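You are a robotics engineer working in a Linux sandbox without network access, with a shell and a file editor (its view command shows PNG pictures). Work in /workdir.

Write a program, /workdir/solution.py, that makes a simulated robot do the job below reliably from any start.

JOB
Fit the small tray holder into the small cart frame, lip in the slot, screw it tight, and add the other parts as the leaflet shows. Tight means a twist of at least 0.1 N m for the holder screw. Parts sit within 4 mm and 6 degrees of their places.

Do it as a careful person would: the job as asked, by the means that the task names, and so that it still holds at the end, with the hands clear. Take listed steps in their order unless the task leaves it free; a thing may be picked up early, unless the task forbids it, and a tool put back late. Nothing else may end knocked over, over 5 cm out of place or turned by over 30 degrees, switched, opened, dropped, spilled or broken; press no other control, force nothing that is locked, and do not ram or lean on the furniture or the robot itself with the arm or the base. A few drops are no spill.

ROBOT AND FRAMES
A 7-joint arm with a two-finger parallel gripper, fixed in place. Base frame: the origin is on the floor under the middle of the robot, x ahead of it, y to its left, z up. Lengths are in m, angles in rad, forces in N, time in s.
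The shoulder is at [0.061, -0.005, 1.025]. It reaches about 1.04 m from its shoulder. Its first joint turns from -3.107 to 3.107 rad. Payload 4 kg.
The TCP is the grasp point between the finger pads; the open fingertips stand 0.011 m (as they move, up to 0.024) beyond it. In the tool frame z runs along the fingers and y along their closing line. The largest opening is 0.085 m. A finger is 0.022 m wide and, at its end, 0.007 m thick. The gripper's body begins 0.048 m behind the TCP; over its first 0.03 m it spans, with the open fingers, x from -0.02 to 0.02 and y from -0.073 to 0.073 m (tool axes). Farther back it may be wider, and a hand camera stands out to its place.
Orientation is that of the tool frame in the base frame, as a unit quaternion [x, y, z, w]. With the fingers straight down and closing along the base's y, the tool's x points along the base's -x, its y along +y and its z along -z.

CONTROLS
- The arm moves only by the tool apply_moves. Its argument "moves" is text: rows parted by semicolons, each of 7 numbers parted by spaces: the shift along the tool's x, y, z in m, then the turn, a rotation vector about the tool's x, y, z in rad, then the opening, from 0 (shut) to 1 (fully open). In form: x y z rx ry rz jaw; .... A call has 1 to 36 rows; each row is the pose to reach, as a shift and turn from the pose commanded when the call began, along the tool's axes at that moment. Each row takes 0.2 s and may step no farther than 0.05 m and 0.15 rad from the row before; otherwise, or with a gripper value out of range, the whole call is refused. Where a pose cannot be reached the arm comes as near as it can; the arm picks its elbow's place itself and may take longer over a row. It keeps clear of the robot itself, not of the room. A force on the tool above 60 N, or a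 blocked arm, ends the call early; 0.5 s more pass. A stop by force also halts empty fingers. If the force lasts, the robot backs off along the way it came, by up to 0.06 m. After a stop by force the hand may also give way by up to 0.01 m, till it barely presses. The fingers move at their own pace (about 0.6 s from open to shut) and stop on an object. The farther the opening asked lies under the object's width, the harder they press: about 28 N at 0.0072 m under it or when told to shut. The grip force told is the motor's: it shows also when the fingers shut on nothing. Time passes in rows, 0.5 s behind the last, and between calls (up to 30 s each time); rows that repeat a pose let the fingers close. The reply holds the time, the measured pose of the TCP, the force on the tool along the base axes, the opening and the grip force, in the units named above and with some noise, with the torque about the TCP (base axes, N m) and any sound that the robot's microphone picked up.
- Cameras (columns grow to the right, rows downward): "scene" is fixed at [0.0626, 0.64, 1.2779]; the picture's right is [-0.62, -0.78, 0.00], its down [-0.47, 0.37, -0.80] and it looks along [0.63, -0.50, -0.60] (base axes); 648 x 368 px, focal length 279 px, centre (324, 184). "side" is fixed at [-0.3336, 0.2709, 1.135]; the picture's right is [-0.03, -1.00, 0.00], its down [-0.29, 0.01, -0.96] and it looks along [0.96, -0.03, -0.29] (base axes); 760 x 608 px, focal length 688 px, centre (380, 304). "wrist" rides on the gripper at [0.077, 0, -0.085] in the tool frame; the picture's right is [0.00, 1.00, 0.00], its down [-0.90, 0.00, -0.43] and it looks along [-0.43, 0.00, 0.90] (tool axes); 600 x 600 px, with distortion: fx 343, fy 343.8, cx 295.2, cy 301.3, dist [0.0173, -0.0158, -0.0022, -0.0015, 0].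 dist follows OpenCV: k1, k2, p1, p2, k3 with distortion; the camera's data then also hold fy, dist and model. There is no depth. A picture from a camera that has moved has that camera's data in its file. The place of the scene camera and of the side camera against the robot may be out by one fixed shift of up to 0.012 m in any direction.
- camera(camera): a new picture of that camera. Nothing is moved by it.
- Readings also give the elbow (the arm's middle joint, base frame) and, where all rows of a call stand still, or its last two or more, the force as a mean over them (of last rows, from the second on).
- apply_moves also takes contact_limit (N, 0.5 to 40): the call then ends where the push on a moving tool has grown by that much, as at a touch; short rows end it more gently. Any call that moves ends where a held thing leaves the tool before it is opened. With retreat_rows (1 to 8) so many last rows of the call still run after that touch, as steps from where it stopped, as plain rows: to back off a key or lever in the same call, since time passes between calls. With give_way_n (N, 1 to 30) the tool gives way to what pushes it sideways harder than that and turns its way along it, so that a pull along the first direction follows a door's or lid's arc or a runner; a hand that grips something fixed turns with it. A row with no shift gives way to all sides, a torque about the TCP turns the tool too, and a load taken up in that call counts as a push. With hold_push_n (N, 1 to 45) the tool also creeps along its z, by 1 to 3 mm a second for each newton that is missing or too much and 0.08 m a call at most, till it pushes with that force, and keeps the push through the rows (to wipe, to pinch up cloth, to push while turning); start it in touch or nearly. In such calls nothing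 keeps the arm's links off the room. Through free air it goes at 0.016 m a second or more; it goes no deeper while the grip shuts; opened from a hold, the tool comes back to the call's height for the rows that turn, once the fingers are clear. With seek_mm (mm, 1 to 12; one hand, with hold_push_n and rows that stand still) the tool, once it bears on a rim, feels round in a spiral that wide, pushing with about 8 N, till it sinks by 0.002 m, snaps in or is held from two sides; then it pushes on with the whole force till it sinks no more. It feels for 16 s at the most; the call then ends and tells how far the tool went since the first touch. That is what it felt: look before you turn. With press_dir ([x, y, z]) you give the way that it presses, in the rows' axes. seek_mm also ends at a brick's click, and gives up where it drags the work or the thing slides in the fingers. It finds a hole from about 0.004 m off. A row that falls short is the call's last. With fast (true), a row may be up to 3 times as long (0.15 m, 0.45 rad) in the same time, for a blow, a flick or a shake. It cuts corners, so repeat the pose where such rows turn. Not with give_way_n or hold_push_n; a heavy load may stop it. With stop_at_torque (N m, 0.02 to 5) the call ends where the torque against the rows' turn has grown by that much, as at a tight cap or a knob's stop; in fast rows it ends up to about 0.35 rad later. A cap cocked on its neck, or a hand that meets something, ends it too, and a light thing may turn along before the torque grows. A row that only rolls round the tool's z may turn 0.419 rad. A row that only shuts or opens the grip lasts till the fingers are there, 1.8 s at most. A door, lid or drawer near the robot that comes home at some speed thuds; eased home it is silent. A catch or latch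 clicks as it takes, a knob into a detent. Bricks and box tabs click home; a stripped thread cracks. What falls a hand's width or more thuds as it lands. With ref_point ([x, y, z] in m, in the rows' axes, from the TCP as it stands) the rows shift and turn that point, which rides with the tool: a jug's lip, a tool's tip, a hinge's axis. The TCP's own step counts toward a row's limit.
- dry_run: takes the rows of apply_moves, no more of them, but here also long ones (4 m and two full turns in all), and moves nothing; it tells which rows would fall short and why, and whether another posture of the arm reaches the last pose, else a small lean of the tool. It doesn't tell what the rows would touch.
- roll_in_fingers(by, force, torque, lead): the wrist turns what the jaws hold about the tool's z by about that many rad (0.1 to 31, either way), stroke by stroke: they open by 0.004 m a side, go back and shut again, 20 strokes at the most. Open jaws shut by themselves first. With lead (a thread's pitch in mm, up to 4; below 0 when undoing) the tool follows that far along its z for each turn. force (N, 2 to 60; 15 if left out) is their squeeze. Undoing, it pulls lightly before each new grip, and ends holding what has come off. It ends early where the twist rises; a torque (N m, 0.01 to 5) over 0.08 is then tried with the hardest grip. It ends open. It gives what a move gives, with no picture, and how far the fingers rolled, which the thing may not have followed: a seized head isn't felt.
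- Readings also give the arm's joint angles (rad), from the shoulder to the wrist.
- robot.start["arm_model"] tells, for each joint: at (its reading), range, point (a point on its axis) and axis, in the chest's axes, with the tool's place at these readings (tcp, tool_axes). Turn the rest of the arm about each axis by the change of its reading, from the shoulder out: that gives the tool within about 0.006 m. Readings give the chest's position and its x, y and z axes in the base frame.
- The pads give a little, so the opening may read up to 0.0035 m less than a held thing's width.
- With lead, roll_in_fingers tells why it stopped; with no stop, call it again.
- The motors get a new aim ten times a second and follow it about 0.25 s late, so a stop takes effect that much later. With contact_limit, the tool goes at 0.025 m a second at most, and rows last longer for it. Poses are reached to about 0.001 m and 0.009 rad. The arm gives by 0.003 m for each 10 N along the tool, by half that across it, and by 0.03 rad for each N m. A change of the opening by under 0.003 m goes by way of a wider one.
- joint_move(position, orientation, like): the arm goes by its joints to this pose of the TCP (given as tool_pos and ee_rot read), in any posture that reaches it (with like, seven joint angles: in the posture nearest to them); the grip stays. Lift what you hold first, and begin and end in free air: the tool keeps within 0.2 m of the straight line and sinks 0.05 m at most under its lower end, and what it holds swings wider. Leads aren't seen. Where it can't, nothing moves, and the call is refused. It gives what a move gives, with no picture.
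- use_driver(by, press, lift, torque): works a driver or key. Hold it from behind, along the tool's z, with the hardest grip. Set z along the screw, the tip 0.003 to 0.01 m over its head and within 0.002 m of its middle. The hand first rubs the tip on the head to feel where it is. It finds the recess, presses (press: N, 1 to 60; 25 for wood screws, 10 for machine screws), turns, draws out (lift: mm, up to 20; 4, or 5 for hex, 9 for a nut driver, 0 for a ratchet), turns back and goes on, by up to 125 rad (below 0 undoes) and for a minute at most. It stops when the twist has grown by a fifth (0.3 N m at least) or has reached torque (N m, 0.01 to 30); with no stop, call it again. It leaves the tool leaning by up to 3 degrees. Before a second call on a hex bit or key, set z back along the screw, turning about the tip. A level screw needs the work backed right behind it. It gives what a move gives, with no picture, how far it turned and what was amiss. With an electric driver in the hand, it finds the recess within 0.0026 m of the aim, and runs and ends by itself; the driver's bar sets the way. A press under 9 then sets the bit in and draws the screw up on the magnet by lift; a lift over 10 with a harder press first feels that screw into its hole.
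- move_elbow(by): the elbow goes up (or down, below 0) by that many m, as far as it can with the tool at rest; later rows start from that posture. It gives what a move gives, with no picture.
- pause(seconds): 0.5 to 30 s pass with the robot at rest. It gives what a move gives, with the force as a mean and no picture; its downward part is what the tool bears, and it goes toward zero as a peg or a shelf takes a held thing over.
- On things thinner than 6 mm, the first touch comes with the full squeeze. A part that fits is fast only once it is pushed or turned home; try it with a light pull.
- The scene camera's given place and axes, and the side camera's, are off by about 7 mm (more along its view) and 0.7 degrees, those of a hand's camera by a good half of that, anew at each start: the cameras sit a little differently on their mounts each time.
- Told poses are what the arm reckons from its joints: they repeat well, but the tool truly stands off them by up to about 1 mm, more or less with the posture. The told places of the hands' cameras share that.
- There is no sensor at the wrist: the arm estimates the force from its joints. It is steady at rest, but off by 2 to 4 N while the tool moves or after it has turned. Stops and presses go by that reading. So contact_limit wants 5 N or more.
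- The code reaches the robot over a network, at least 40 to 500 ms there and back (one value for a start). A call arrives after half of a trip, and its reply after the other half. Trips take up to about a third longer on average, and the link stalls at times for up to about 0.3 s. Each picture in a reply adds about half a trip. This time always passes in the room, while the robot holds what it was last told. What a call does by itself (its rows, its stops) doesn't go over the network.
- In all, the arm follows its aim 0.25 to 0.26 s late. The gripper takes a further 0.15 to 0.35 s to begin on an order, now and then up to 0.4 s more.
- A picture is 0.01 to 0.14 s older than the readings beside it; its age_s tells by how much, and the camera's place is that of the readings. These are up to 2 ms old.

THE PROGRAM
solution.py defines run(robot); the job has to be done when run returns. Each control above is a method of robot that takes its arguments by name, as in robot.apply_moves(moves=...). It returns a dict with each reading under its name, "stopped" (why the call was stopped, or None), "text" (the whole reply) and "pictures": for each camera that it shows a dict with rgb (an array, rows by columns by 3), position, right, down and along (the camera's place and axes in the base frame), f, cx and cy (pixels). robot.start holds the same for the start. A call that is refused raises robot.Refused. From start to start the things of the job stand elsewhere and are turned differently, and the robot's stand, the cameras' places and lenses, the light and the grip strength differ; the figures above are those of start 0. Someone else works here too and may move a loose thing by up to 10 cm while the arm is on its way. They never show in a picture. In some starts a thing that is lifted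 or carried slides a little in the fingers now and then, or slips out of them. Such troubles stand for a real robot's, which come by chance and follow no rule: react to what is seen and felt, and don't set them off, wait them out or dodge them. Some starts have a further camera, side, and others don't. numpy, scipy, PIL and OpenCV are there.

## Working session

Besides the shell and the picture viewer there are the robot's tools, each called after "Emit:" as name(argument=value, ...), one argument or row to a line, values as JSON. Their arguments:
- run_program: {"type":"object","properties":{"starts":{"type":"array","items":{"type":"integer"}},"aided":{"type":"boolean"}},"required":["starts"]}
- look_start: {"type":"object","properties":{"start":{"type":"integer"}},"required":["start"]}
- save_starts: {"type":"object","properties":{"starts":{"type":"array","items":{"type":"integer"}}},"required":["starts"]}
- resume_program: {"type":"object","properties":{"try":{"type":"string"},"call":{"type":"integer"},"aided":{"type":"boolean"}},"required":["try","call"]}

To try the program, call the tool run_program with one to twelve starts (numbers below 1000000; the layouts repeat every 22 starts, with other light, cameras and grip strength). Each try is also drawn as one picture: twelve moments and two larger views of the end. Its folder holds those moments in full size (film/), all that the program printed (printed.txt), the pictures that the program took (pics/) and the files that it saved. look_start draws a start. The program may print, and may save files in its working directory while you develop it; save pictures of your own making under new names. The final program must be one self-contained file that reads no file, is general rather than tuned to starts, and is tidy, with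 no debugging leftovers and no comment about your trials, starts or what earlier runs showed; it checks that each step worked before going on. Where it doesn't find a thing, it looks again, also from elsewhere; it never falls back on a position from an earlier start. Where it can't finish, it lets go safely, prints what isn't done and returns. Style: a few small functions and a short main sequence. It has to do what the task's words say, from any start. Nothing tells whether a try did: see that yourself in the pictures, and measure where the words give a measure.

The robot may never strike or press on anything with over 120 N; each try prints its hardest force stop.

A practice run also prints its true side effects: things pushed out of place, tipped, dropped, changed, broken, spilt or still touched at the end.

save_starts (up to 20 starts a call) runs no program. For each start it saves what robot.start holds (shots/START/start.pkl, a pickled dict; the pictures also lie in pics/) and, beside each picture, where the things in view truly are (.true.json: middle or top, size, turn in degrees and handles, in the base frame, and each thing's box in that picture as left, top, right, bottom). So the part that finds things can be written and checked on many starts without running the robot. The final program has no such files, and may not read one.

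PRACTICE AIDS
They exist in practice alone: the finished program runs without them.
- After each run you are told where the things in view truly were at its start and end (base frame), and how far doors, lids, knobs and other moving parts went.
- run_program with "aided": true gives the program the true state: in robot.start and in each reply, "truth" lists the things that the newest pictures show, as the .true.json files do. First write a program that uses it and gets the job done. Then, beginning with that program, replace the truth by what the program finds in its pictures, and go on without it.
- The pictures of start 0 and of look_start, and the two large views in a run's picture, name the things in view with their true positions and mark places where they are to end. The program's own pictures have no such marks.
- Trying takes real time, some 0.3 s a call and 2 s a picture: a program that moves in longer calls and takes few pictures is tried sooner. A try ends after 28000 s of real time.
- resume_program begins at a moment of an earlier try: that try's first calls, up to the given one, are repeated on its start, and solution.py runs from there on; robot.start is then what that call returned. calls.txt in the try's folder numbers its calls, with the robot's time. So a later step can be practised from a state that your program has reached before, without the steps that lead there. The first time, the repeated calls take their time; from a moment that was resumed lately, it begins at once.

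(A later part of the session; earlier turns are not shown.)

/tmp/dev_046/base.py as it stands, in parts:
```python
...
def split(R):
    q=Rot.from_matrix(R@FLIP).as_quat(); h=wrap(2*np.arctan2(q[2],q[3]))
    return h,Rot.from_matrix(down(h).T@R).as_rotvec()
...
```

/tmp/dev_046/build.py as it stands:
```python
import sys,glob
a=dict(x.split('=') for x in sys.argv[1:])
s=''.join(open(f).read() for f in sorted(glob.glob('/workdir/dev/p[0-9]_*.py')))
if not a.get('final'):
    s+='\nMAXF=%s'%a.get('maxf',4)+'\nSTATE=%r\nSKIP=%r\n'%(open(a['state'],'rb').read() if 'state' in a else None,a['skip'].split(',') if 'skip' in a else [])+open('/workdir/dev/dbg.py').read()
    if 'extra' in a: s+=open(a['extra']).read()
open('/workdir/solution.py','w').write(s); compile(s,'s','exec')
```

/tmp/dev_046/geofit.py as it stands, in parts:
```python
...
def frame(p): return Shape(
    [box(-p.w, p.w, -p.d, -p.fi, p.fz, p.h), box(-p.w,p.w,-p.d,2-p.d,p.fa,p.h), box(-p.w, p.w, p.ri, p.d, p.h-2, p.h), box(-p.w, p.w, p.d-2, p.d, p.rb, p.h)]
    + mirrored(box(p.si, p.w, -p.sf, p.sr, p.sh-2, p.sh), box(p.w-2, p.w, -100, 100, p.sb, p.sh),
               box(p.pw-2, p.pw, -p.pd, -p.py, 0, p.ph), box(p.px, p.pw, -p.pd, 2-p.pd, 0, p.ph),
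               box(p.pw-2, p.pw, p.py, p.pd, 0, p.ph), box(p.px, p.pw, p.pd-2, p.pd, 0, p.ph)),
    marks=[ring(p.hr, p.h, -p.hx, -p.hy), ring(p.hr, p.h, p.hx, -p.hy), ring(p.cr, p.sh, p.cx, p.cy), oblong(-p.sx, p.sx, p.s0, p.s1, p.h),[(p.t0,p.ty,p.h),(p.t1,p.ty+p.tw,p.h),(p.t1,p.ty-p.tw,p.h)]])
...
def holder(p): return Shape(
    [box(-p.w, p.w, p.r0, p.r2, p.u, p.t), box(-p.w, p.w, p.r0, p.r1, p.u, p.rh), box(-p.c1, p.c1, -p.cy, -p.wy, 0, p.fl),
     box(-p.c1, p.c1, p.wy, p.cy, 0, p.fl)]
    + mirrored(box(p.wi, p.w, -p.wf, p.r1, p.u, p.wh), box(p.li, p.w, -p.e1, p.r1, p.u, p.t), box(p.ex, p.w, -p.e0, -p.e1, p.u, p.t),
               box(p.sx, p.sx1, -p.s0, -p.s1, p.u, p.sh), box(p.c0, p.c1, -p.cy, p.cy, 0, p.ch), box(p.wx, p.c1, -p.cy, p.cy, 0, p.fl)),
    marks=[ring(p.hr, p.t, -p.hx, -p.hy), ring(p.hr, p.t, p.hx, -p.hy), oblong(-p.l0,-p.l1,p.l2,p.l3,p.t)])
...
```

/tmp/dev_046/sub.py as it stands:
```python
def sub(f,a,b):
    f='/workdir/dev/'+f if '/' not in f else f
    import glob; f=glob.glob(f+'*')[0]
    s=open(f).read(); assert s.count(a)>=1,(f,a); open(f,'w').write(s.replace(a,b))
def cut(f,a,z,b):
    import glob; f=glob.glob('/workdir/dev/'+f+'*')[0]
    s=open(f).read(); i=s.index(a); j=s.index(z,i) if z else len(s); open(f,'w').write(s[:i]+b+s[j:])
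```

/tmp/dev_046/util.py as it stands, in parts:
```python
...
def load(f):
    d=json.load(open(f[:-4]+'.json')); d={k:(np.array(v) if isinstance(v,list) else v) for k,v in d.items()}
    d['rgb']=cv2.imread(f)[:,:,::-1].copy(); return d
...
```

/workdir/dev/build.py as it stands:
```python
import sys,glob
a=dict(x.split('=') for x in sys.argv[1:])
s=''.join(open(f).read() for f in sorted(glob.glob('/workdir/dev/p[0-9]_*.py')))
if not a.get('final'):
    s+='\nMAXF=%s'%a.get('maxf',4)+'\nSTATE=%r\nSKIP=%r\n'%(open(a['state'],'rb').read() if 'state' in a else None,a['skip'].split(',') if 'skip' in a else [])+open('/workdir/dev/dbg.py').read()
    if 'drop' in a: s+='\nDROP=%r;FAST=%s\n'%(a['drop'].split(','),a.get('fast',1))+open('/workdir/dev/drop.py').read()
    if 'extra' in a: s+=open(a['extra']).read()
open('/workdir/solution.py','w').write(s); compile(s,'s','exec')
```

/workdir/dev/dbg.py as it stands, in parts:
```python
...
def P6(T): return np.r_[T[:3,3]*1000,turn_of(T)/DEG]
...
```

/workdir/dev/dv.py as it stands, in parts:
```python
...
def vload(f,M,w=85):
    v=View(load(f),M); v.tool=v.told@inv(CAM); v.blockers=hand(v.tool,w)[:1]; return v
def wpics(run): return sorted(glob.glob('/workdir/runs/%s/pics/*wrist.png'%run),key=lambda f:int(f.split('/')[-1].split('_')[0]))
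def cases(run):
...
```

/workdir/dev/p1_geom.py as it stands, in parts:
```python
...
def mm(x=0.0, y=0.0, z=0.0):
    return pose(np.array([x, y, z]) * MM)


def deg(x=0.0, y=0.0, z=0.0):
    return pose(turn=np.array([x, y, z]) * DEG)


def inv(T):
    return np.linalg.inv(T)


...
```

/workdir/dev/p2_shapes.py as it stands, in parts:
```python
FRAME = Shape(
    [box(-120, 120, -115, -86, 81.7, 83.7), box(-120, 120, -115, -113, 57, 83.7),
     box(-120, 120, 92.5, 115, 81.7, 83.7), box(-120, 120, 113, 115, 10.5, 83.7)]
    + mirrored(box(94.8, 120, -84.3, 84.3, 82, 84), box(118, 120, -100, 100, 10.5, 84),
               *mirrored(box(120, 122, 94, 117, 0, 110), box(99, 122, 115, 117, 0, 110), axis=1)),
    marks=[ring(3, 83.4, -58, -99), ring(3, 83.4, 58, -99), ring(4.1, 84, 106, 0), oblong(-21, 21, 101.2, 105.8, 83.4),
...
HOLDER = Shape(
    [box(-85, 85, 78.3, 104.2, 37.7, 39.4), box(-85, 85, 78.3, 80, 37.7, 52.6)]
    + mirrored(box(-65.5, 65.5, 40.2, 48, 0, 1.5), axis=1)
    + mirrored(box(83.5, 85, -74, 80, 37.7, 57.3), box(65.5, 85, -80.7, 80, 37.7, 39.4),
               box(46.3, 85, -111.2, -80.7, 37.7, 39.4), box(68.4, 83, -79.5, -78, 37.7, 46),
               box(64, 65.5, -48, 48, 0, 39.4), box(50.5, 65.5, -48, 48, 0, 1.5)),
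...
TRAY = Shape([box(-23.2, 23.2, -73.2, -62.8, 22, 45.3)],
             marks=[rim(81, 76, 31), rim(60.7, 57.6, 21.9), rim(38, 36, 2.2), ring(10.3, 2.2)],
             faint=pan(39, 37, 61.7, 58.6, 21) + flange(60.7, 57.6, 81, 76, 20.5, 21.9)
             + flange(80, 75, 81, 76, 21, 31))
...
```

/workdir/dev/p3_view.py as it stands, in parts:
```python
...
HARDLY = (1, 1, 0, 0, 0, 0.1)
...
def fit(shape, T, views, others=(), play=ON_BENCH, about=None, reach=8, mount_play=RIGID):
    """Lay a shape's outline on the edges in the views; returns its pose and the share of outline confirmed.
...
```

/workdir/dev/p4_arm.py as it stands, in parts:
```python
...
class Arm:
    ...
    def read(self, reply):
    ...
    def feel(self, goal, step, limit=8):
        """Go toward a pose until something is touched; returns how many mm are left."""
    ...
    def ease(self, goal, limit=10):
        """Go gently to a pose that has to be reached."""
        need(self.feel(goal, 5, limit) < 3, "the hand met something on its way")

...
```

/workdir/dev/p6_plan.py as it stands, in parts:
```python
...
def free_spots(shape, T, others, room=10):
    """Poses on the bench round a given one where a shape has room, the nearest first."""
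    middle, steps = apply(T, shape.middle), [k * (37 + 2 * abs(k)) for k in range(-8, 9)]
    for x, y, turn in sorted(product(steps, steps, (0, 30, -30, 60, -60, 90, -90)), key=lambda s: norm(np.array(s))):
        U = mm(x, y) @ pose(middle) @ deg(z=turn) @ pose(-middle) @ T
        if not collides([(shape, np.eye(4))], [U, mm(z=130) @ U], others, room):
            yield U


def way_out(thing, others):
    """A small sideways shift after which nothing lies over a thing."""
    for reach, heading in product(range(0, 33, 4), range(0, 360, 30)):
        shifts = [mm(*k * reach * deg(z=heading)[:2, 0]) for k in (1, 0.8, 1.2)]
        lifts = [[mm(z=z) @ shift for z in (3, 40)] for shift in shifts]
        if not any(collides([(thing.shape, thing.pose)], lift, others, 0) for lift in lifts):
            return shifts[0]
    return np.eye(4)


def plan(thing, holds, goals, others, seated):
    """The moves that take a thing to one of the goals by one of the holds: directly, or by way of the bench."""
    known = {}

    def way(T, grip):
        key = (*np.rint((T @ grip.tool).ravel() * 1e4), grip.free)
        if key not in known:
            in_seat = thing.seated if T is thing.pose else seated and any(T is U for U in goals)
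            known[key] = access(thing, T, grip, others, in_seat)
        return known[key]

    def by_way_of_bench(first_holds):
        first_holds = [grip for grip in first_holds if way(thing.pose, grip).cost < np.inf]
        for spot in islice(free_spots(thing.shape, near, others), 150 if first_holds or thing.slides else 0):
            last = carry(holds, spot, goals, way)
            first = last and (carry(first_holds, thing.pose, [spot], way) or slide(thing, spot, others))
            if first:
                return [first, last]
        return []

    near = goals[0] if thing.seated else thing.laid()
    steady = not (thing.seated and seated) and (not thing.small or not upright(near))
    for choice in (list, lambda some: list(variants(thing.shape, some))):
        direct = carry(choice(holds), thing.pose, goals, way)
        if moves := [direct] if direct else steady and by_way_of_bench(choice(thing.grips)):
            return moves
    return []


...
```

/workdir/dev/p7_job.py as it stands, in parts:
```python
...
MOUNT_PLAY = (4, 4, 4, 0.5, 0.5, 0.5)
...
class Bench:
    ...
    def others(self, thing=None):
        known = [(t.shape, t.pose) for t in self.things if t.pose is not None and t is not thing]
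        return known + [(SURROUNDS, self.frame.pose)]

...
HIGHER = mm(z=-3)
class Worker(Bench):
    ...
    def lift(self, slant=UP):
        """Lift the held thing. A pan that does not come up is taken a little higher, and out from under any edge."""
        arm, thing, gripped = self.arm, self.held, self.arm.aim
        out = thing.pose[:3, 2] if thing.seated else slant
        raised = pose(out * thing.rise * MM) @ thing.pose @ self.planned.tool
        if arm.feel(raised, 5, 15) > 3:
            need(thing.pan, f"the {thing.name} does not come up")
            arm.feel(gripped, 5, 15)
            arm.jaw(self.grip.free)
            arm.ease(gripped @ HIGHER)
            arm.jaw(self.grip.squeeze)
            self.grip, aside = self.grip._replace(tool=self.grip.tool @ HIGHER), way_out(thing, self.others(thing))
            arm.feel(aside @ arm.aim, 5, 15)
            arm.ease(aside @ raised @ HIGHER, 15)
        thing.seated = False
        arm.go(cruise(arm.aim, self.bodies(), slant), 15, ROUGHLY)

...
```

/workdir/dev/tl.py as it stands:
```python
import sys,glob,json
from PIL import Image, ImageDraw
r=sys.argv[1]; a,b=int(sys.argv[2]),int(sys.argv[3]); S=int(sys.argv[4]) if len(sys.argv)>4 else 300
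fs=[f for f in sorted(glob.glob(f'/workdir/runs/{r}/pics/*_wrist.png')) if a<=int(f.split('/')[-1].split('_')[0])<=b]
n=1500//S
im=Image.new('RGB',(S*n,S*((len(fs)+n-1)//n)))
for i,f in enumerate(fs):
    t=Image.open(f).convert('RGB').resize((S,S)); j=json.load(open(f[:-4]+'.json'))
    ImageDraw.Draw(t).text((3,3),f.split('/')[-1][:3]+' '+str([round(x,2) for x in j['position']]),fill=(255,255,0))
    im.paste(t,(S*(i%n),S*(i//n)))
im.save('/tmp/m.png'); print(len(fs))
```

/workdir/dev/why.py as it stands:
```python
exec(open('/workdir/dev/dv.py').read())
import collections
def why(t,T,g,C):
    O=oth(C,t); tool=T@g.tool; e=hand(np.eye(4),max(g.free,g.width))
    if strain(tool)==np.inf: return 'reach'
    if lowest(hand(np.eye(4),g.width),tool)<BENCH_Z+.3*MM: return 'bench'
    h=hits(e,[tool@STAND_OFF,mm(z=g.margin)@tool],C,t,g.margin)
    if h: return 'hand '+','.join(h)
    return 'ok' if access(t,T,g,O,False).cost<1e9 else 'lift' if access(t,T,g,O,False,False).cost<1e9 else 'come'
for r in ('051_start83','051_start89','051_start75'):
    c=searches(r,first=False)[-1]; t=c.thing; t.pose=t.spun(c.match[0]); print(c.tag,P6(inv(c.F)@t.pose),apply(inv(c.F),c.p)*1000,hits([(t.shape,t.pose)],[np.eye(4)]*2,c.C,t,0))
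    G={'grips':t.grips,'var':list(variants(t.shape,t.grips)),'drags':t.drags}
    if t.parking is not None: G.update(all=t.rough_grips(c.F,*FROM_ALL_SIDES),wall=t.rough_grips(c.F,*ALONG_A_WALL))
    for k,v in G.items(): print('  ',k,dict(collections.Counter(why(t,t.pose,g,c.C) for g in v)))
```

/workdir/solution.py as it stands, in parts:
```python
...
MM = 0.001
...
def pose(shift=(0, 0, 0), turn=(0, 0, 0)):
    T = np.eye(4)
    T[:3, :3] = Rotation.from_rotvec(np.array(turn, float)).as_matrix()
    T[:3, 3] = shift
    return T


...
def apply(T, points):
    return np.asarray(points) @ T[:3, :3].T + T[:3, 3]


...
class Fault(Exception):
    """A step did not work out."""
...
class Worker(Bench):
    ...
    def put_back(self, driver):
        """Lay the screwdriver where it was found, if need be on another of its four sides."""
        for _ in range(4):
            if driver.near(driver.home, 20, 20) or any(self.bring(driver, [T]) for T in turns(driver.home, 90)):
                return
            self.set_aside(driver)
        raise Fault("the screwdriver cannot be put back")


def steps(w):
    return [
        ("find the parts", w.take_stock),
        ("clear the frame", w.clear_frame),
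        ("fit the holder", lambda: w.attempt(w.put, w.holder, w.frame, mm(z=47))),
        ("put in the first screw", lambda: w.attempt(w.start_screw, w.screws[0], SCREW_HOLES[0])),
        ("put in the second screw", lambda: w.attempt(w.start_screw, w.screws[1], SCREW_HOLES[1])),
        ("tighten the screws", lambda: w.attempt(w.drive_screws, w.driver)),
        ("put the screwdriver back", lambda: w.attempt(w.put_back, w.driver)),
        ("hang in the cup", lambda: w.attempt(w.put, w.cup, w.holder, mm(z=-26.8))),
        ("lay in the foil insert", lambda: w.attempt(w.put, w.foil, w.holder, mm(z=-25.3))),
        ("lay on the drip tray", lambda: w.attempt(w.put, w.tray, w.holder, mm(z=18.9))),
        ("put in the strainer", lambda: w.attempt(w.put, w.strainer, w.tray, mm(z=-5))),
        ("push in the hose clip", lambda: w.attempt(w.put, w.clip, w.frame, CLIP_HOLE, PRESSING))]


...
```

View /workdir/runs/074_start180/film.png

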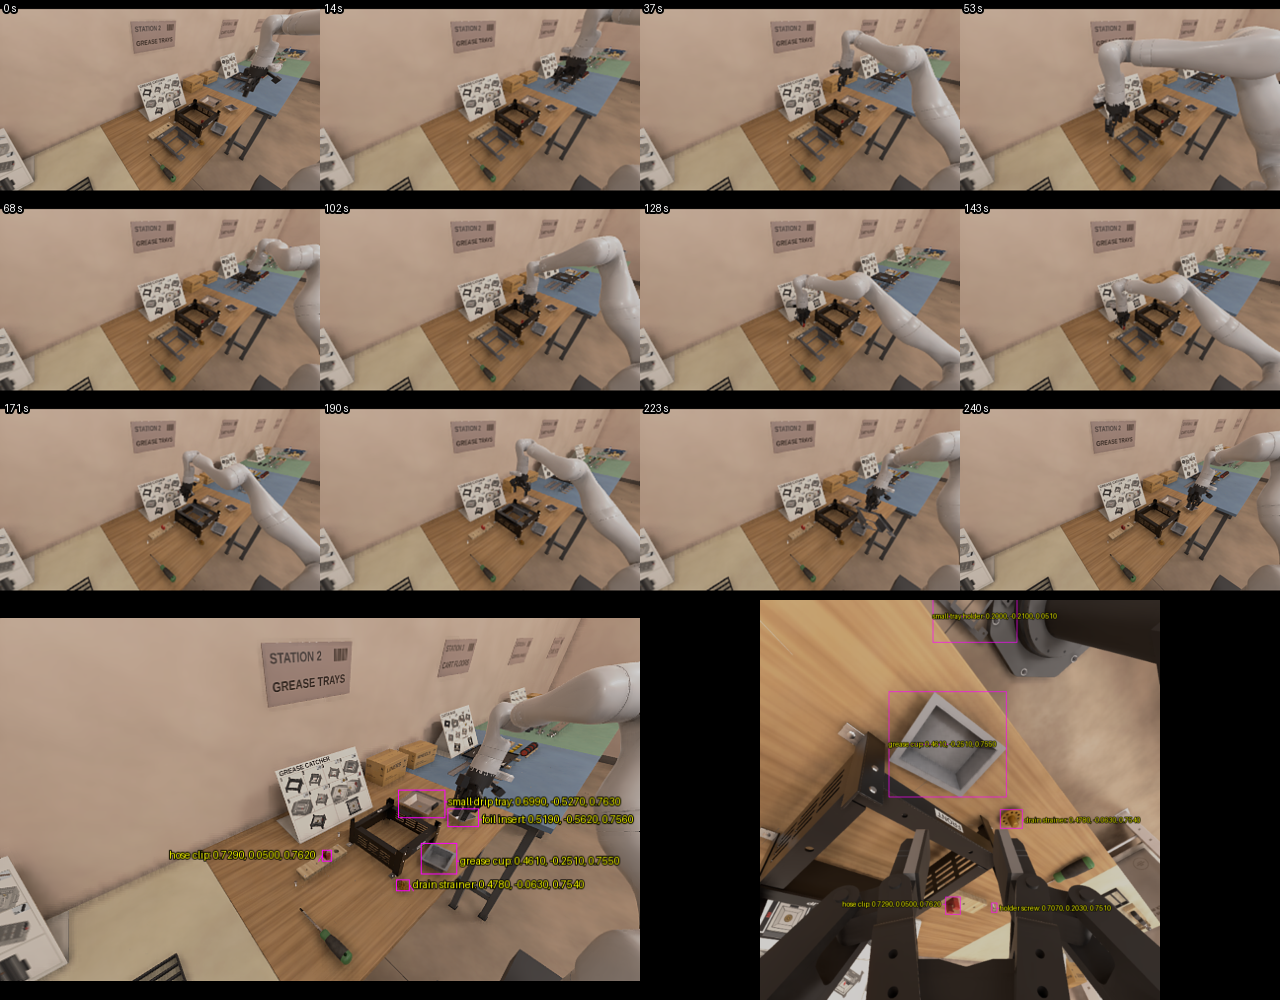

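```bash
cd /workdir; cat > /tmp/e.py <<'EOF'
exec(open('/workdir/dev/sub.py').read())
s=open('/workdir/dev/p6_plan.py').read(); a=s.index('def way_out'); b=s.index('def plan(')
open('/workdir/dev/p6_plan.py','w').write(s[:a]+s[b:])
sub('p6','''[U, mm(z=130) @ U], others, room)''','''[mm(z=-130) @ U, mm(z=130) @ U], others, room)''')
sub('p7','''A pan that does not come up is taken a little higher, and out from under any edge."""''','''A pan that does not come up is gripped a little higher, clear of what it lies on."""''')
sub('p7','''            self.grip, aside = self.grip._replace(tool=self.grip.tool @ HIGHER), way_out(thing, self.others(thing))
            arm.feel(aside @ arm.aim, 5, 15)
            arm.ease(aside @ raised @ HIGHER, 15)
''','''            self.grip = self.grip._replace(tool=self.grip.tool @ HIGHER)
            arm.ease(raised @ HIGHER, 15)
''')
EOF
python /tmp/e.py; cat > /tmp/d.py <<'EOF'
exec(open('/workdir/dev/why.py').read().split('for r in')[0])
P,out,M=pickle.load(open('/tmp/s180.pkl','rb')); F=P[0]
for f in sorted(glob.glob('runs/073_start180/state_*.pkl')):
    st=pickle.load(open(f,'rb'))
    if st['step']=='fit the holder':
        home=st['things'][3]['pose']; print(P6(inv(F)@home))
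        for k in (97,177):
            st['things'][3].update(pose=mm(z=-1.2*(k==97))@out[k],home=home,seats=(F@mm(z=47),)); pickle.dump(st,open('/tmp/st%d.pkl'%k,'wb'))
EOF
timeout 200 python /tmp/d.py; python dev/build.py maxf=4 state=/tmp/st97.pkl skip=screw,cup,foil,drip,strainer,clip
```

```text
[-277.01  -52.61    0.      0.      0.      0.8 ]
```

Emit:
resume_program(
  try="072_start180",
  call=81,
  aided=true,
)

```text
start 180: the program ran to its end; ended at 324 s after 65 calls; force stops 0; side effects: none; picture: runs/075_start180/film.png
truly, at the start (base frame, m): small tray holder middle [0.573, 0.07, 0.769], turned -89.0 degrees; grease cup middle [0.461, -0.251, 0.755], turned -79.0 degrees; foil insert middle [0.519, -0.562, 0.756], turned -109.0 degrees; small drip tray middle [0.699, -0.527, 0.763], turned -87.0 degrees; drain strainer middle [0.478, -0.063, 0.754], turned -55.0 degrees; holder screw middle [0.794, -0.074, 0.751], turned 134.0 degrees; holder screw middle [0.707, 0.203, 0.751], turned 43.0 degrees; hose clip middle [0.577, -0.222, 0.757], turned -122.0 degrees
truly, at the end (base frame, m): small tray holder middle [0.627, -0.205, 0.816], turned -90.0 degrees; grease cup middle [0.461, -0.251, 0.755], turned -79.0 degrees; foil insert middle [0.519, -0.562, 0.756], turned -109.0 degrees; small drip tray middle [0.699, -0.527, 0.763], turned -87.0 degrees; drain strainer middle [0.478, -0.063, 0.754], turned -55.0 degrees; holder screw middle [0.794, -0.074, 0.751], turned 134.0 degrees; holder screw middle [0.707, 0.203, 0.751], turned 43.0 degrees; hose clip middle [0.729, 0.05, 0.762], turned -89.0 degrees
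END calls 126 ['@78 the tray holder cannot be put there as it is held', '@80 the tray holder cannot be put there as it is held']
```

```bash
cd /workdir; cut -c1-260 runs/075_start180/log.txt | sed "s/\['0.*'\]//" | head -50; cut -c1-60 runs/075_start180/calls.txt | sed -n 86,100p | tr '\n' ';'
```

```text
== fit the holder @61 t=0 cpu=0
  @0 pick tray holder [-20.4  16.4  47.3] y4 t3.7 roll/lean [-71.   2.  -3.] w 26
   @65 confirm tray holder 0.79 moved [-0.6 -0.3 -0.   0.  -0.  -0.1] [-20.9  16.   47.3] y4 t3.7 TRUE d[0.4 1.4 2.2] t4
   w 26.9 f 30.3
    @69 apply_moves [-23.4 105.  108. ] [0.5, -0.1, 1.5] 0.0265 {'stopped': 'stopped in row 6: the force on the tool changed by as much a'}
    @70 apply_moves [-23.2 105.1 108. ] [-2.1, -0.5, -2.9] 0.0258 {'stopped': 'stopped in row 6: the force on the tool changed by as much a'}
   @78 hold tray holder w28.9  [ -0.9  10.2 -20.   11.9   1.   -0.2] TRUE d[-0.   1.2  0.7] t12
  @78 FAULT the tray holder cannot be put there as it is held 
   @79 hold tray holder w28.9  [-0.1 -0.1  0.1  0.  -0.  -0. ] TRUE d[0.1 1.3 0.5] t12
  @80 FAULT the tray holder cannot be put there as it is held 
   @81 hold tray holder w28.9  [-0.2  0.4  0.4  0.  -0.1  0.1] TRUE d[0.1 1.2 0.4] t14
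   @85 hold tray holder w28.9  [-0.5  0.5 -0.6  0.2  0.   0. ] TRUE d[0.2 0.7 0.3] t1
  @85 over [-277.   -52.6    0. ] y1 t0.0 roll/lean [-96. -12.   1.]
   @87 hold tray holder w28.9  [ 0.7 -0.3  0.7 -0.1 -0.1  0. ] TRUE d[ 0.7  0.6 -0.2] t0
   release at [-277.3  -52.     1.5] y1 t0.2
   @92 confirm tray holder 0.85 moved [-0.  -0.7  0.   0.   0.   0.2] [-277.   -53.3    0. ] y1 t0.0 TRUE d[0.4 1.6 0.4] t0
   match tray holder [-276.5  -52.8    0. ] y1 t0.0 0.91/0.58  TRUE d[-0.1  1.1  0.4] t0
  @100 SEEK tray holder [-276.5  -52.8    0. ] y1 t0.0
  @100 pick tray holder [-276.5  -52.8    0. ] y1 t0.0 roll/lean [-96.   0.   0.] w 26
   @104 confirm tray holder 0.87 moved [-0.4 -0.   0.   0.   0.  -0. ] [-276.9  -52.9    0. ] y1 t0.0 TRUE d[0.3 1.1 0.4] t0
   w 25.8 f 30.3
   @112 hold tray holder w25.8  [-0.2 -0.3 -1.1  0.7 -0.3 -0.1] TRUE d[-0.3  0.9  0.4] t1
  @112 over [ 0.  0. 47.] y-0 t0.0 roll/lean [-73.  -1.  -0.]
   @114 hold tray holder w25.8  [ 0.6  0.4  0.3 -0.1 -0.  -0. ] TRUE d[0.4 1.1 0.2] t0
   base 0.96 [-0.7  0.2]
    @116 apply_moves [ -0.6  91.7 108.7] [-1.5, -0.1, -1.9] 0.0258 {'stopped': 'stopped in row 12: the force on the tool changed by as much '}
   release at [-0.6  0.4 50.7] y-0 t0.4
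   @122 confirm tray holder 0.88 moved [-0.8  1.   0.   0.   0.  -0.1] [-0.8  1.  47. ] y-0 t0.0 TRUE d[-0.2  1.3  0.4] t0
END calls 126 cpu 10 ['@78 the tray holder cannot be put there as it is held', '@80 the tray holder cannot be put there as it is held']
86 200.1 s apply_moves;87 204.1 s apply_moves;88 209.8 s apply_moves;89 211.7 s apply_moves;90 213.7 s apply_moves;91 214.9 s apply_moves;92 216.3 s apply_moves;93 217.4 s apply_moves;94 218.8 s apply_moves;95 221.7 s apply_moves;96 223.5 s apply_moves;97 225.0 s apply_moves;98 225.2 s camera;99 226.2 s camera;100 229.2 s apply_moves;
```

```bash
cd /workdir; python dev/build.py maxf=4 state=/tmp/st177.pkl skip=screw,cup,foil,drip,strainer,clip; for r in runs/069_* runs/070_* runs/073_*; do echo $(basename $r | cut -c10-) $(grep -A3 "release at" $r/log.txt | grep "confirm tray holder" | tail -1 | sed 's/.*moved \[[^]]*\]//') '|' $(grep -B3 "confirm drip tray" $r/log.txt | grep "release at" | tail -1 | cut -c14-) $(grep "confirm drip tray" $r/log.txt | tail -1 | sed 's/.*moved \[[^]]*\]//'); done | sed 's/TRUE//g; s/t0.0//g' | cut -c1-190
cat > /tmp/f.py <<'EOF'
exec(open('/workdir/dev/dv.py').read())
for run,ref in (('072_start179',(0.334,-0.414)),('072_start172',None)):
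    n=int(run[9:]); d=[r for r in glob.glob('runs/069_*')+glob.glob('runs/070_*') if int(r.split('start')[1])%22==n%22][0]
    F0=pickle.load(open(d+'/cases.pkl','rb'))[-1]['poses'][0]; M=np.eye(4); P=wpics(run); V=[vload(f,M) for f in P[2:18]]
    T=max((fit(FRAME,F0@mm(x,y)@deg(z=a),V[1:5],reach=16) for x,y,a in [(0,0,0),(15,0,0),(-15,0,0),(0,15,0),(0,-15,0)]),key=lambda r:r[1])[0]
    F,s=fit(FRAME,T,V,mount_play=MOUNT_PLAY); F,s=fit(FRAME,F,V,mount_play=MOUNT_PLAY); print(run,P6(F0),P6(F),s)
    for f in P[-10:]:
        v=vload(f,M,30); o=''
        G,sg=fit(FRAME,F,[v],[(HOLDER,F@mm(z=47)),(TRAY,F@mm(z=65.9))],HARDLY,F,12)
        for sh,z,oo in ((HOLDER,47,[(TRAY,F@mm(z=65.9))]),(TRAY,65.9,[])):
            U,s=fit(sh,G@mm(z=z),[v],[(FRAME,G)]+oo,(4,4,0,0,0,3),G,12); o+=' %s %.2f'%(P6(inv(G)@U)[[0,1,5]],s)
        print(f[-13:-10],'%.2f'%sg,o)
EOF
timeout 250 python /tmp/f.py
```

```text
133 [-0.2 0.4 47. ] y-0   d[0.8 0.3 0.4] t0 | [-1. 0.4 66.6] y-0 t0.1 [-1.1 0.4 65.9] y-0   d[0.3 0.1 1.5] t0
134 [-0.1 0.7 47. ] y-0   d[0.6 0.3 0.4] t0 | [ 0.4 1.7 66.6] y-0 t0.1 [ 0.3 1.1 65.9] y-0   d[1.3 0.1 1.5] t0
135 [ 0.2 1. 47. ] y0   d[-0.2 -0.1 0.4] t0 | [-0.7 2. 66.5] y0 t0.2 [-1. 2.3 65.9] y-0   d[0. 0.2 1.5] t0
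136 [ 0.1 1.2 47. ] y-0   d[-0.2 1.4 0.3] t0 | [-0.8 1.7 67. ] y-0 t0.3 [-1. 1.5 65.9] y-0   d[-0.1 0.3 1.5] t0
137 [ 0.3 0.7 47. ] y0   d[-0.2 1. 0.4] t0 | [ 0.6 1.1 66.4] y-1 t0.2 [ 0.6 1.1 65.9] y-1   d[0.6 0. 1.5] t0
138 [ 0.8 1.4 47. ] y0   d[-0. -0.2 0.4] t0 | [-1.6 2.1 66.2] y-0 t0.2 [-1.5 1.6 65.9] y-0   d[ 0.6 -0.4 1.5] t0
139 [-0.4 0.5 47. ] y-0   d[ 1.2 -0.7 0.4] t0 | [-0.1 0.7 66.9] y0 t0.2 [-0.2 1.4 65.9] y-0   d[ 0.3 -0.6 1.5] t0
140 [ 0.4 1.2 47. ] y0   d[-0.9 0.6 0.4] t0 | [-1.2 2. 66.2] y-0 t0.2 [-1.4 2.2 65.9] y-0   d[-1.7 -0.8 1.5] t0
141 [ 1.1 0.9 47. ] y0   d[-0.3 0.8 0.4] t0 | [-0.4 1. 66.5] y-0 t0.1 [-0.4 1.1 65.9] y-0   d[0.3 0.5 1.5] t0
142 [-0. 0.9 47. ] y0   d[-0.8 1.2 0.4] t0 | [ 0.1 2.1 66.7] y-0 t0.1 [ 0. 1.9 65.9] y-0   d[-0.9 1.6 1.5] t0
143 [ 0.6 1.4 47. ] y0   d[0.5 0.2 0.4] t0 | [-1.2 1.4 66.6] y-0 t0.3 [-1.1 2.1 65.9] y-0   d[ 0.2 -0.9 1.5] t0
144 | [ 287.1 -109.6 0.1] y-123 t0.1 [ 286.9 -109.3 -0. ] y-124   d[-0.6 -1.4 0.4] t0
145 | [-1.6 2.1 66.4] y0 t0.2 [-1.8 2.1 65.9] y-0   d[ 0.9 -0.5 1.5] t0
146 [ 1. 1. 47.] y0   d[ 0.9 -0.2 0.4] t0 | [-1.5 0.6 66.2] y0 t0.3 [-1.8 1.6 65.9] y0   d[ 0.6 -0.7 1.5] t0
147 [ 1.6 0.7 47. ] y0   d[-0.8 1.1 0.4] t0 | [-1.5 0.4 66. ] y0 t0.1 [-1.6 0.5 65.9] y0   d[0. 1.2 1.5] t0
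148 [-0.9 0.9 47. ] y-0   d[-0.8 -0.3 0.4] t0 | [-1.9 2.5 66.3] y-0 t0.5 [-1.9 2.2 65.9] y-0   d[0.7 0.1 1.5] t0
149 [-0.5 0.6 47. ] y-0   d[0.4 1.7 0.3] t0 | [-0.6 2.1 66.7] y-1 t0.3 [-0.9 1.5 65.9] y-1   d[0.7 2. 1.5] t0
150 [-0.2 0.5 47. ] y0   d[-0.6 0.3 0.4] t0 | [-0.6 1.3 67.1] y-0 t0.4 [-1.5 1.2 65.9] y-0   d[1.1 0.8 1.5] t0
151 [ 0.8 0.6 47. ] y0   d[ 1.3 -0.6 0.4] t0 | [-1.4 3.2 67.1] y0 t0.6 [-2. 2.8 65.9] y0   d[ 1.1 -0.5 1.5] t0
152 [ 0.4 1.1 47. ] y-0   d[-0.5 0. 0.3] t0 | [-2.6 1.2 66.3] y-0 t0.1 [-2.3 1.7 65.9] y-0   d[-0.4 0.2 1.5] t0
153 [ 0.6 0.5 47. ] y0   d[0.8 0.3 0.4] t0 | [-1. 1.9 66.2] y-0 t0.1 [-1.5 2. 65.9] y-0   d[ 1.2 -0.3 1.5] t0
154 [ 0.1 0.2 47. ] y-0   d[0.5 1.2 0.4] t0 | [ 0.7 1.3 66.6] y-0 t0.1 [ 0.5 1.6 65.9] y-0   d[-0.2 0.5 1.5] t0
155 [ 0. 1.1 47. ] y-0   d[-0.3 -0.5 0.4] t0 | [-0.8 0.7 66.6] y-0 t0.2 [-0.7 0.9 65.9] y-0   d[-0.1 -1.4 1.5] t0
156 [ 0.4 0.6 47. ] y-0   d[0.1 0.7 0.4] t0 | [ 0.2 2.1 67. ] y-0 t0.3 [-0.1 1.7 65.9] y-0   d[0. 0.6 1.5] t0
180 [-1.2 1.1 47. ] y-0   d[0.3 1.3 0.4] t0 | [-1.4 2.1 66.3] y-0 t0.2 [-1.8 2.1 65.9] y-0   d[0.1 1.2 1.5] t0
072_start179 [ 334.51 -413.05  740.     -0.     -0.   -134.94] [ 335.38 -413.62  740.     -0.     -0.   -134.98] 0.9258539929167142
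484 0.75  [-2.5   0.91 -0.01] 0.65 [ 1.02 -0.17  0.22] 0.34
489 0.91  [-1.54  0.85 -0.08] 0.93 [-2.11  2.37 -0.04] 0.92
494 0.99  [-1.08 -3.07 -0.11] 0.90 [ 1.82 -1.    0.16] 0.85
501 0.94  [-1.9   0.63 -0.03] 0.96 [-2.6   2.06  0.08] 0.88
503 0.99  [-1.84  0.57  0.05] 0.97 [-2.64  1.97  0.04] 0.86
508 0.92  [-2.15  0.61 -0.01] 0.98 [-2.86  2.04  0.11] 0.90
512 0.76  [-0.  0. -0.] 0.00 [-0.  0. -0.] 0.00
519 0.86  [-1.62  1.14 -0.37] 0.73 [-3.01  2.36 -0.13] 0.71
521 0.89  [-1.62  0.9  -0.23] 0.67 [-3.    2.21 -0.05] 0.77
528 0.81  [-1.59  0.96 -0.28] 0.78 [-2.61  2.29 -0.12] 0.87
072_start172 [ 477.9  -155.29  740.     -0.     -0.    -90.13] [ 479.89 -157.11  740.      0.      0.    -89.99] 0.8745652677950383
799 0.62  [ 1.91 -1.08 -1.81] 0.40 [ 1.51  0.17 -0.06] 0.94
802 0.89  [-0.89 -0.22  0.13] 0.74 [1.92 1.67 0.53] 0.62
809 0.00  [0. 0. 0.] 0.00 [0. 0. 0.] 0.00
817 0.85  [-2.02  0.66 -0.02] 0.81 [-2.74  0.49  0.03] 0.77
819 0.83  [-1.69  0.59 -0.81] 0.95 [ 0.  0. -0.] 0.00
824 0.82  [0. 0. 0.] 0.00 [0. 0. 0.] 0.00
830 0.70  [-0.  0.  0.] 0.00 [-0.  0.  0.] 0.00
838 0.83  [-0.84  1.28 -0.66] 0.71 [-2.33  1.07 -0.17] 0.75
840 0.83  [-1.22  1.1  -0.5 ] 0.67 [-2.96  0.88 -0.1 ] 0.69
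847 0.79  [-0.72  1.38 -0.66] 0.66 [-2.46  0.58  0.21] 0.84
```

Emit:
resume_program(
  try="072_start180",
  call=109,
  aided=true,
)

```text
start 180: the program ran to its end; ended at 327 s after 20 calls; force stops 0; side effects: none; picture: runs/076_start180/film.png
truly, at the start (base frame, m): small tray holder middle [0.573, 0.07, 0.769], turned -89.0 degrees; grease cup middle [0.461, -0.251, 0.755], turned -79.0 degrees; foil insert middle [0.519, -0.562, 0.756], turned -109.0 degrees; small drip tray middle [0.699, -0.527, 0.763], turned -87.0 degrees; drain strainer middle [0.478, -0.063, 0.754], turned -55.0 degrees; holder screw middle [0.794, -0.074, 0.751], turned 134.0 degrees; holder screw middle [0.707, 0.203, 0.751], turned 43.0 degrees; hose clip middle [0.577, -0.222, 0.757], turned -122.0 degrees
truly, at the end (base frame, m): small tray holder middle [0.625, -0.207, 0.816], turned -90.0 degrees; grease cup middle [0.461, -0.251, 0.755], turned -79.0 degrees; foil insert middle [0.519, -0.562, 0.756], turned -109.0 degrees; small drip tray middle [0.699, -0.527, 0.763], turned -87.0 degrees; drain strainer middle [0.478, -0.063, 0.754], turned -55.0 degrees; holder screw middle [0.794, -0.074, 0.751], turned 134.0 degrees; holder screw middle [0.707, 0.203, 0.751], turned 43.0 degrees; hose clip middle [0.729, 0.05, 0.762], turned -89.0 degrees
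END calls 81 []
```

View /workdir/runs/072_start172/film.png

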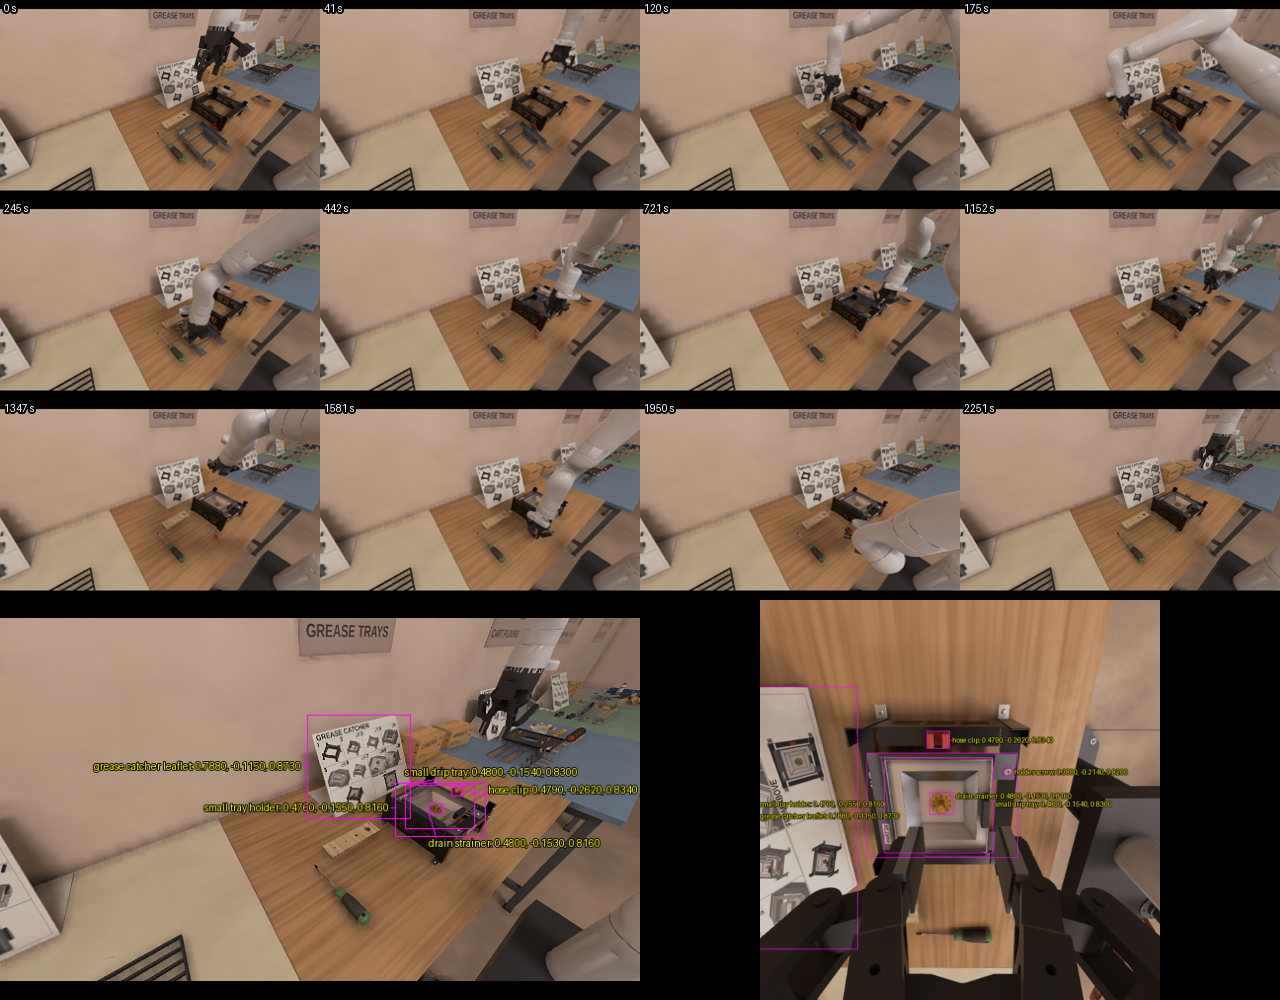

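```bash
cd /workdir; cat > /tmp/e.py <<'EOF'
exec(open('/workdir/dev/sub.py').read())
sub('p7','''        raise Fault("the screwdriver cannot be put back")
''','''        raise Fault("the screwdriver cannot be put back")

    def tray_seat(self):
        """The tray's seat in the holder: within its play, half way toward the frame's middle."""
        middle = apply(inv(self.holder.pose), self.frame.pose[:3, 3]) / MM
        return mm(*np.clip(middle[:2] / 2, -1, 1), 18.9)
''')
sub('p8','w.tray, w.holder, mm(z=18.9))','w.tray, w.holder, w.tray_seat())')
EOF
python /tmp/e.py; python dev/build.py maxf=1; (timeout 200 python dev/mock.py 13 | head -3 | cut -c1-200) & (timeout 200 python dev/mock.py 21 | head -3 | cut -c1-200); wait; python dev/build.py final=1; cp solution.py final_v2.py; diff final_v1.py final_v2.py; awk 'length>120' solution.py | wc -l; python -m pyflakes solution.py 2>&1 | head -3; python dev/tl.py 072_start172 817 847 375
```

```text
13 12s ok   
21 14s ok   
214,215c214,215
< SURROUNDS = Shape(faint=[*mirrored(box(596, 900, -500, 450, -2, 0)), box(-600, 600, -500, -242, -2, 0),
<                          box(-900, 900, 455, 700, 0, 900), box(332, 850, 302, 455, 0, 150)], step=30)
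---
> SURROUNDS = Shape(faint=[*mirrored(box(596, 1400, -1000, 450, -2, 0)), box(-600, 600, -1000, -242, -2, 0),
>                          box(-1400, 1400, 455, 1200, 0, 900), box(332, 850, 302, 455, 0, 150)], step=30)
1106c1106,1107
<     plumb, tumbled = lifted and (seated or T is not thing.pose), thing.pan and T[2, 2] < 0.99
---
>     plumb = lifted and (seated or T is not thing.pose)
>     tumbled = thing.pan and (T[2, 2] < 0.99 or (T[2, 3] > BENCH_Z + 10 * MM and not seated))
1122c1123
<         if (all(reachable(U, barely=not reachable(tool)) for leg in legs for U in leg)
---
>         if (all(reachable(U, barely=tumbled or not reachable(tool)) for leg in legs for U in leg)
1167c1168
<         if not collides([(shape, np.eye(4))], [U, mm(z=130) @ U], others, room):
---
>         if not collides([(shape, np.eye(4))], [mm(z=-130) @ U, mm(z=130) @ U], others, room):
1345a1347
> HIGHER = mm(z=-3)
1384,1387c1386,1399
<         out = self.held.pose[:3, 2] if self.held.seated else slant
<         self.arm.ease(pose(out * self.held.rise * MM) @ self.held.pose @ self.planned.tool, 15)
<         self.held.seated = False
<         self.arm.go(cruise(self.arm.aim, self.bodies(), slant), 15, ROUGHLY)
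---
>         """Lift the held thing. A pan that does not come up is gripped a little higher, clear of what it lies on."""
>         arm, thing, gripped = self.arm, self.held, self.arm.aim
>         out = thing.pose[:3, 2] if thing.seated else slant
>         raised = pose(out * thing.rise * MM) @ thing.pose @ self.planned.tool
>         if arm.feel(raised, 5, 15) > 3:
>             need(thing.pan, f"the {thing.name} does not come up")
>             arm.feel(gripped, 5, 15)
>             arm.jaw(self.grip.free)
>             arm.ease(gripped @ HIGHER)
>             arm.jaw(self.grip.squeeze)
>             self.grip = self.grip._replace(tool=self.grip.tool @ HIGHER)
>             arm.ease(raised @ HIGHER, 15)
>         thing.seated = False
>         arm.go(cruise(arm.aim, self.bodies(), slant), 15, ROUGHLY)
1540c1552
<                 arm.feel(cruise(arm.aim, self.bodies()), 5, 10)
---
>                 need(arm.feel(cruise(arm.aim, self.bodies()), 5, 10) < 20, f"the {thing.name} does not come up")
1637,1638c1649
<             choices = [driver.home], turns(driver.home, 90)
<             if driver.near(driver.home, 20, 20) or any(self.bring(driver, goals) for goals in choices):
---
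>             if driver.near(driver.home, 20, 20) or any(self.bring(driver, [T]) for T in turns(driver.home, 90)):
1642a1654,1658
>     def tray_seat(self):
>         """The tray's seat in the holder: within its play, half way toward the frame's middle."""
>         middle = apply(inv(self.holder.pose), self.frame.pose[:3, 3]) / MM
>         return mm(*np.clip(middle[:2] / 2, -1, 1), 18.9)
> 
1655c1671
<         ("lay on the drip tray", lambda: w.attempt(w.put, w.tray, w.holder, mm(z=18.9))),
---
>         ("lay on the drip tray", lambda: w.attempt(w.put, w.tray, w.holder, w.tray_seat())),
0
python3.13: No module named pyflakes
7
```

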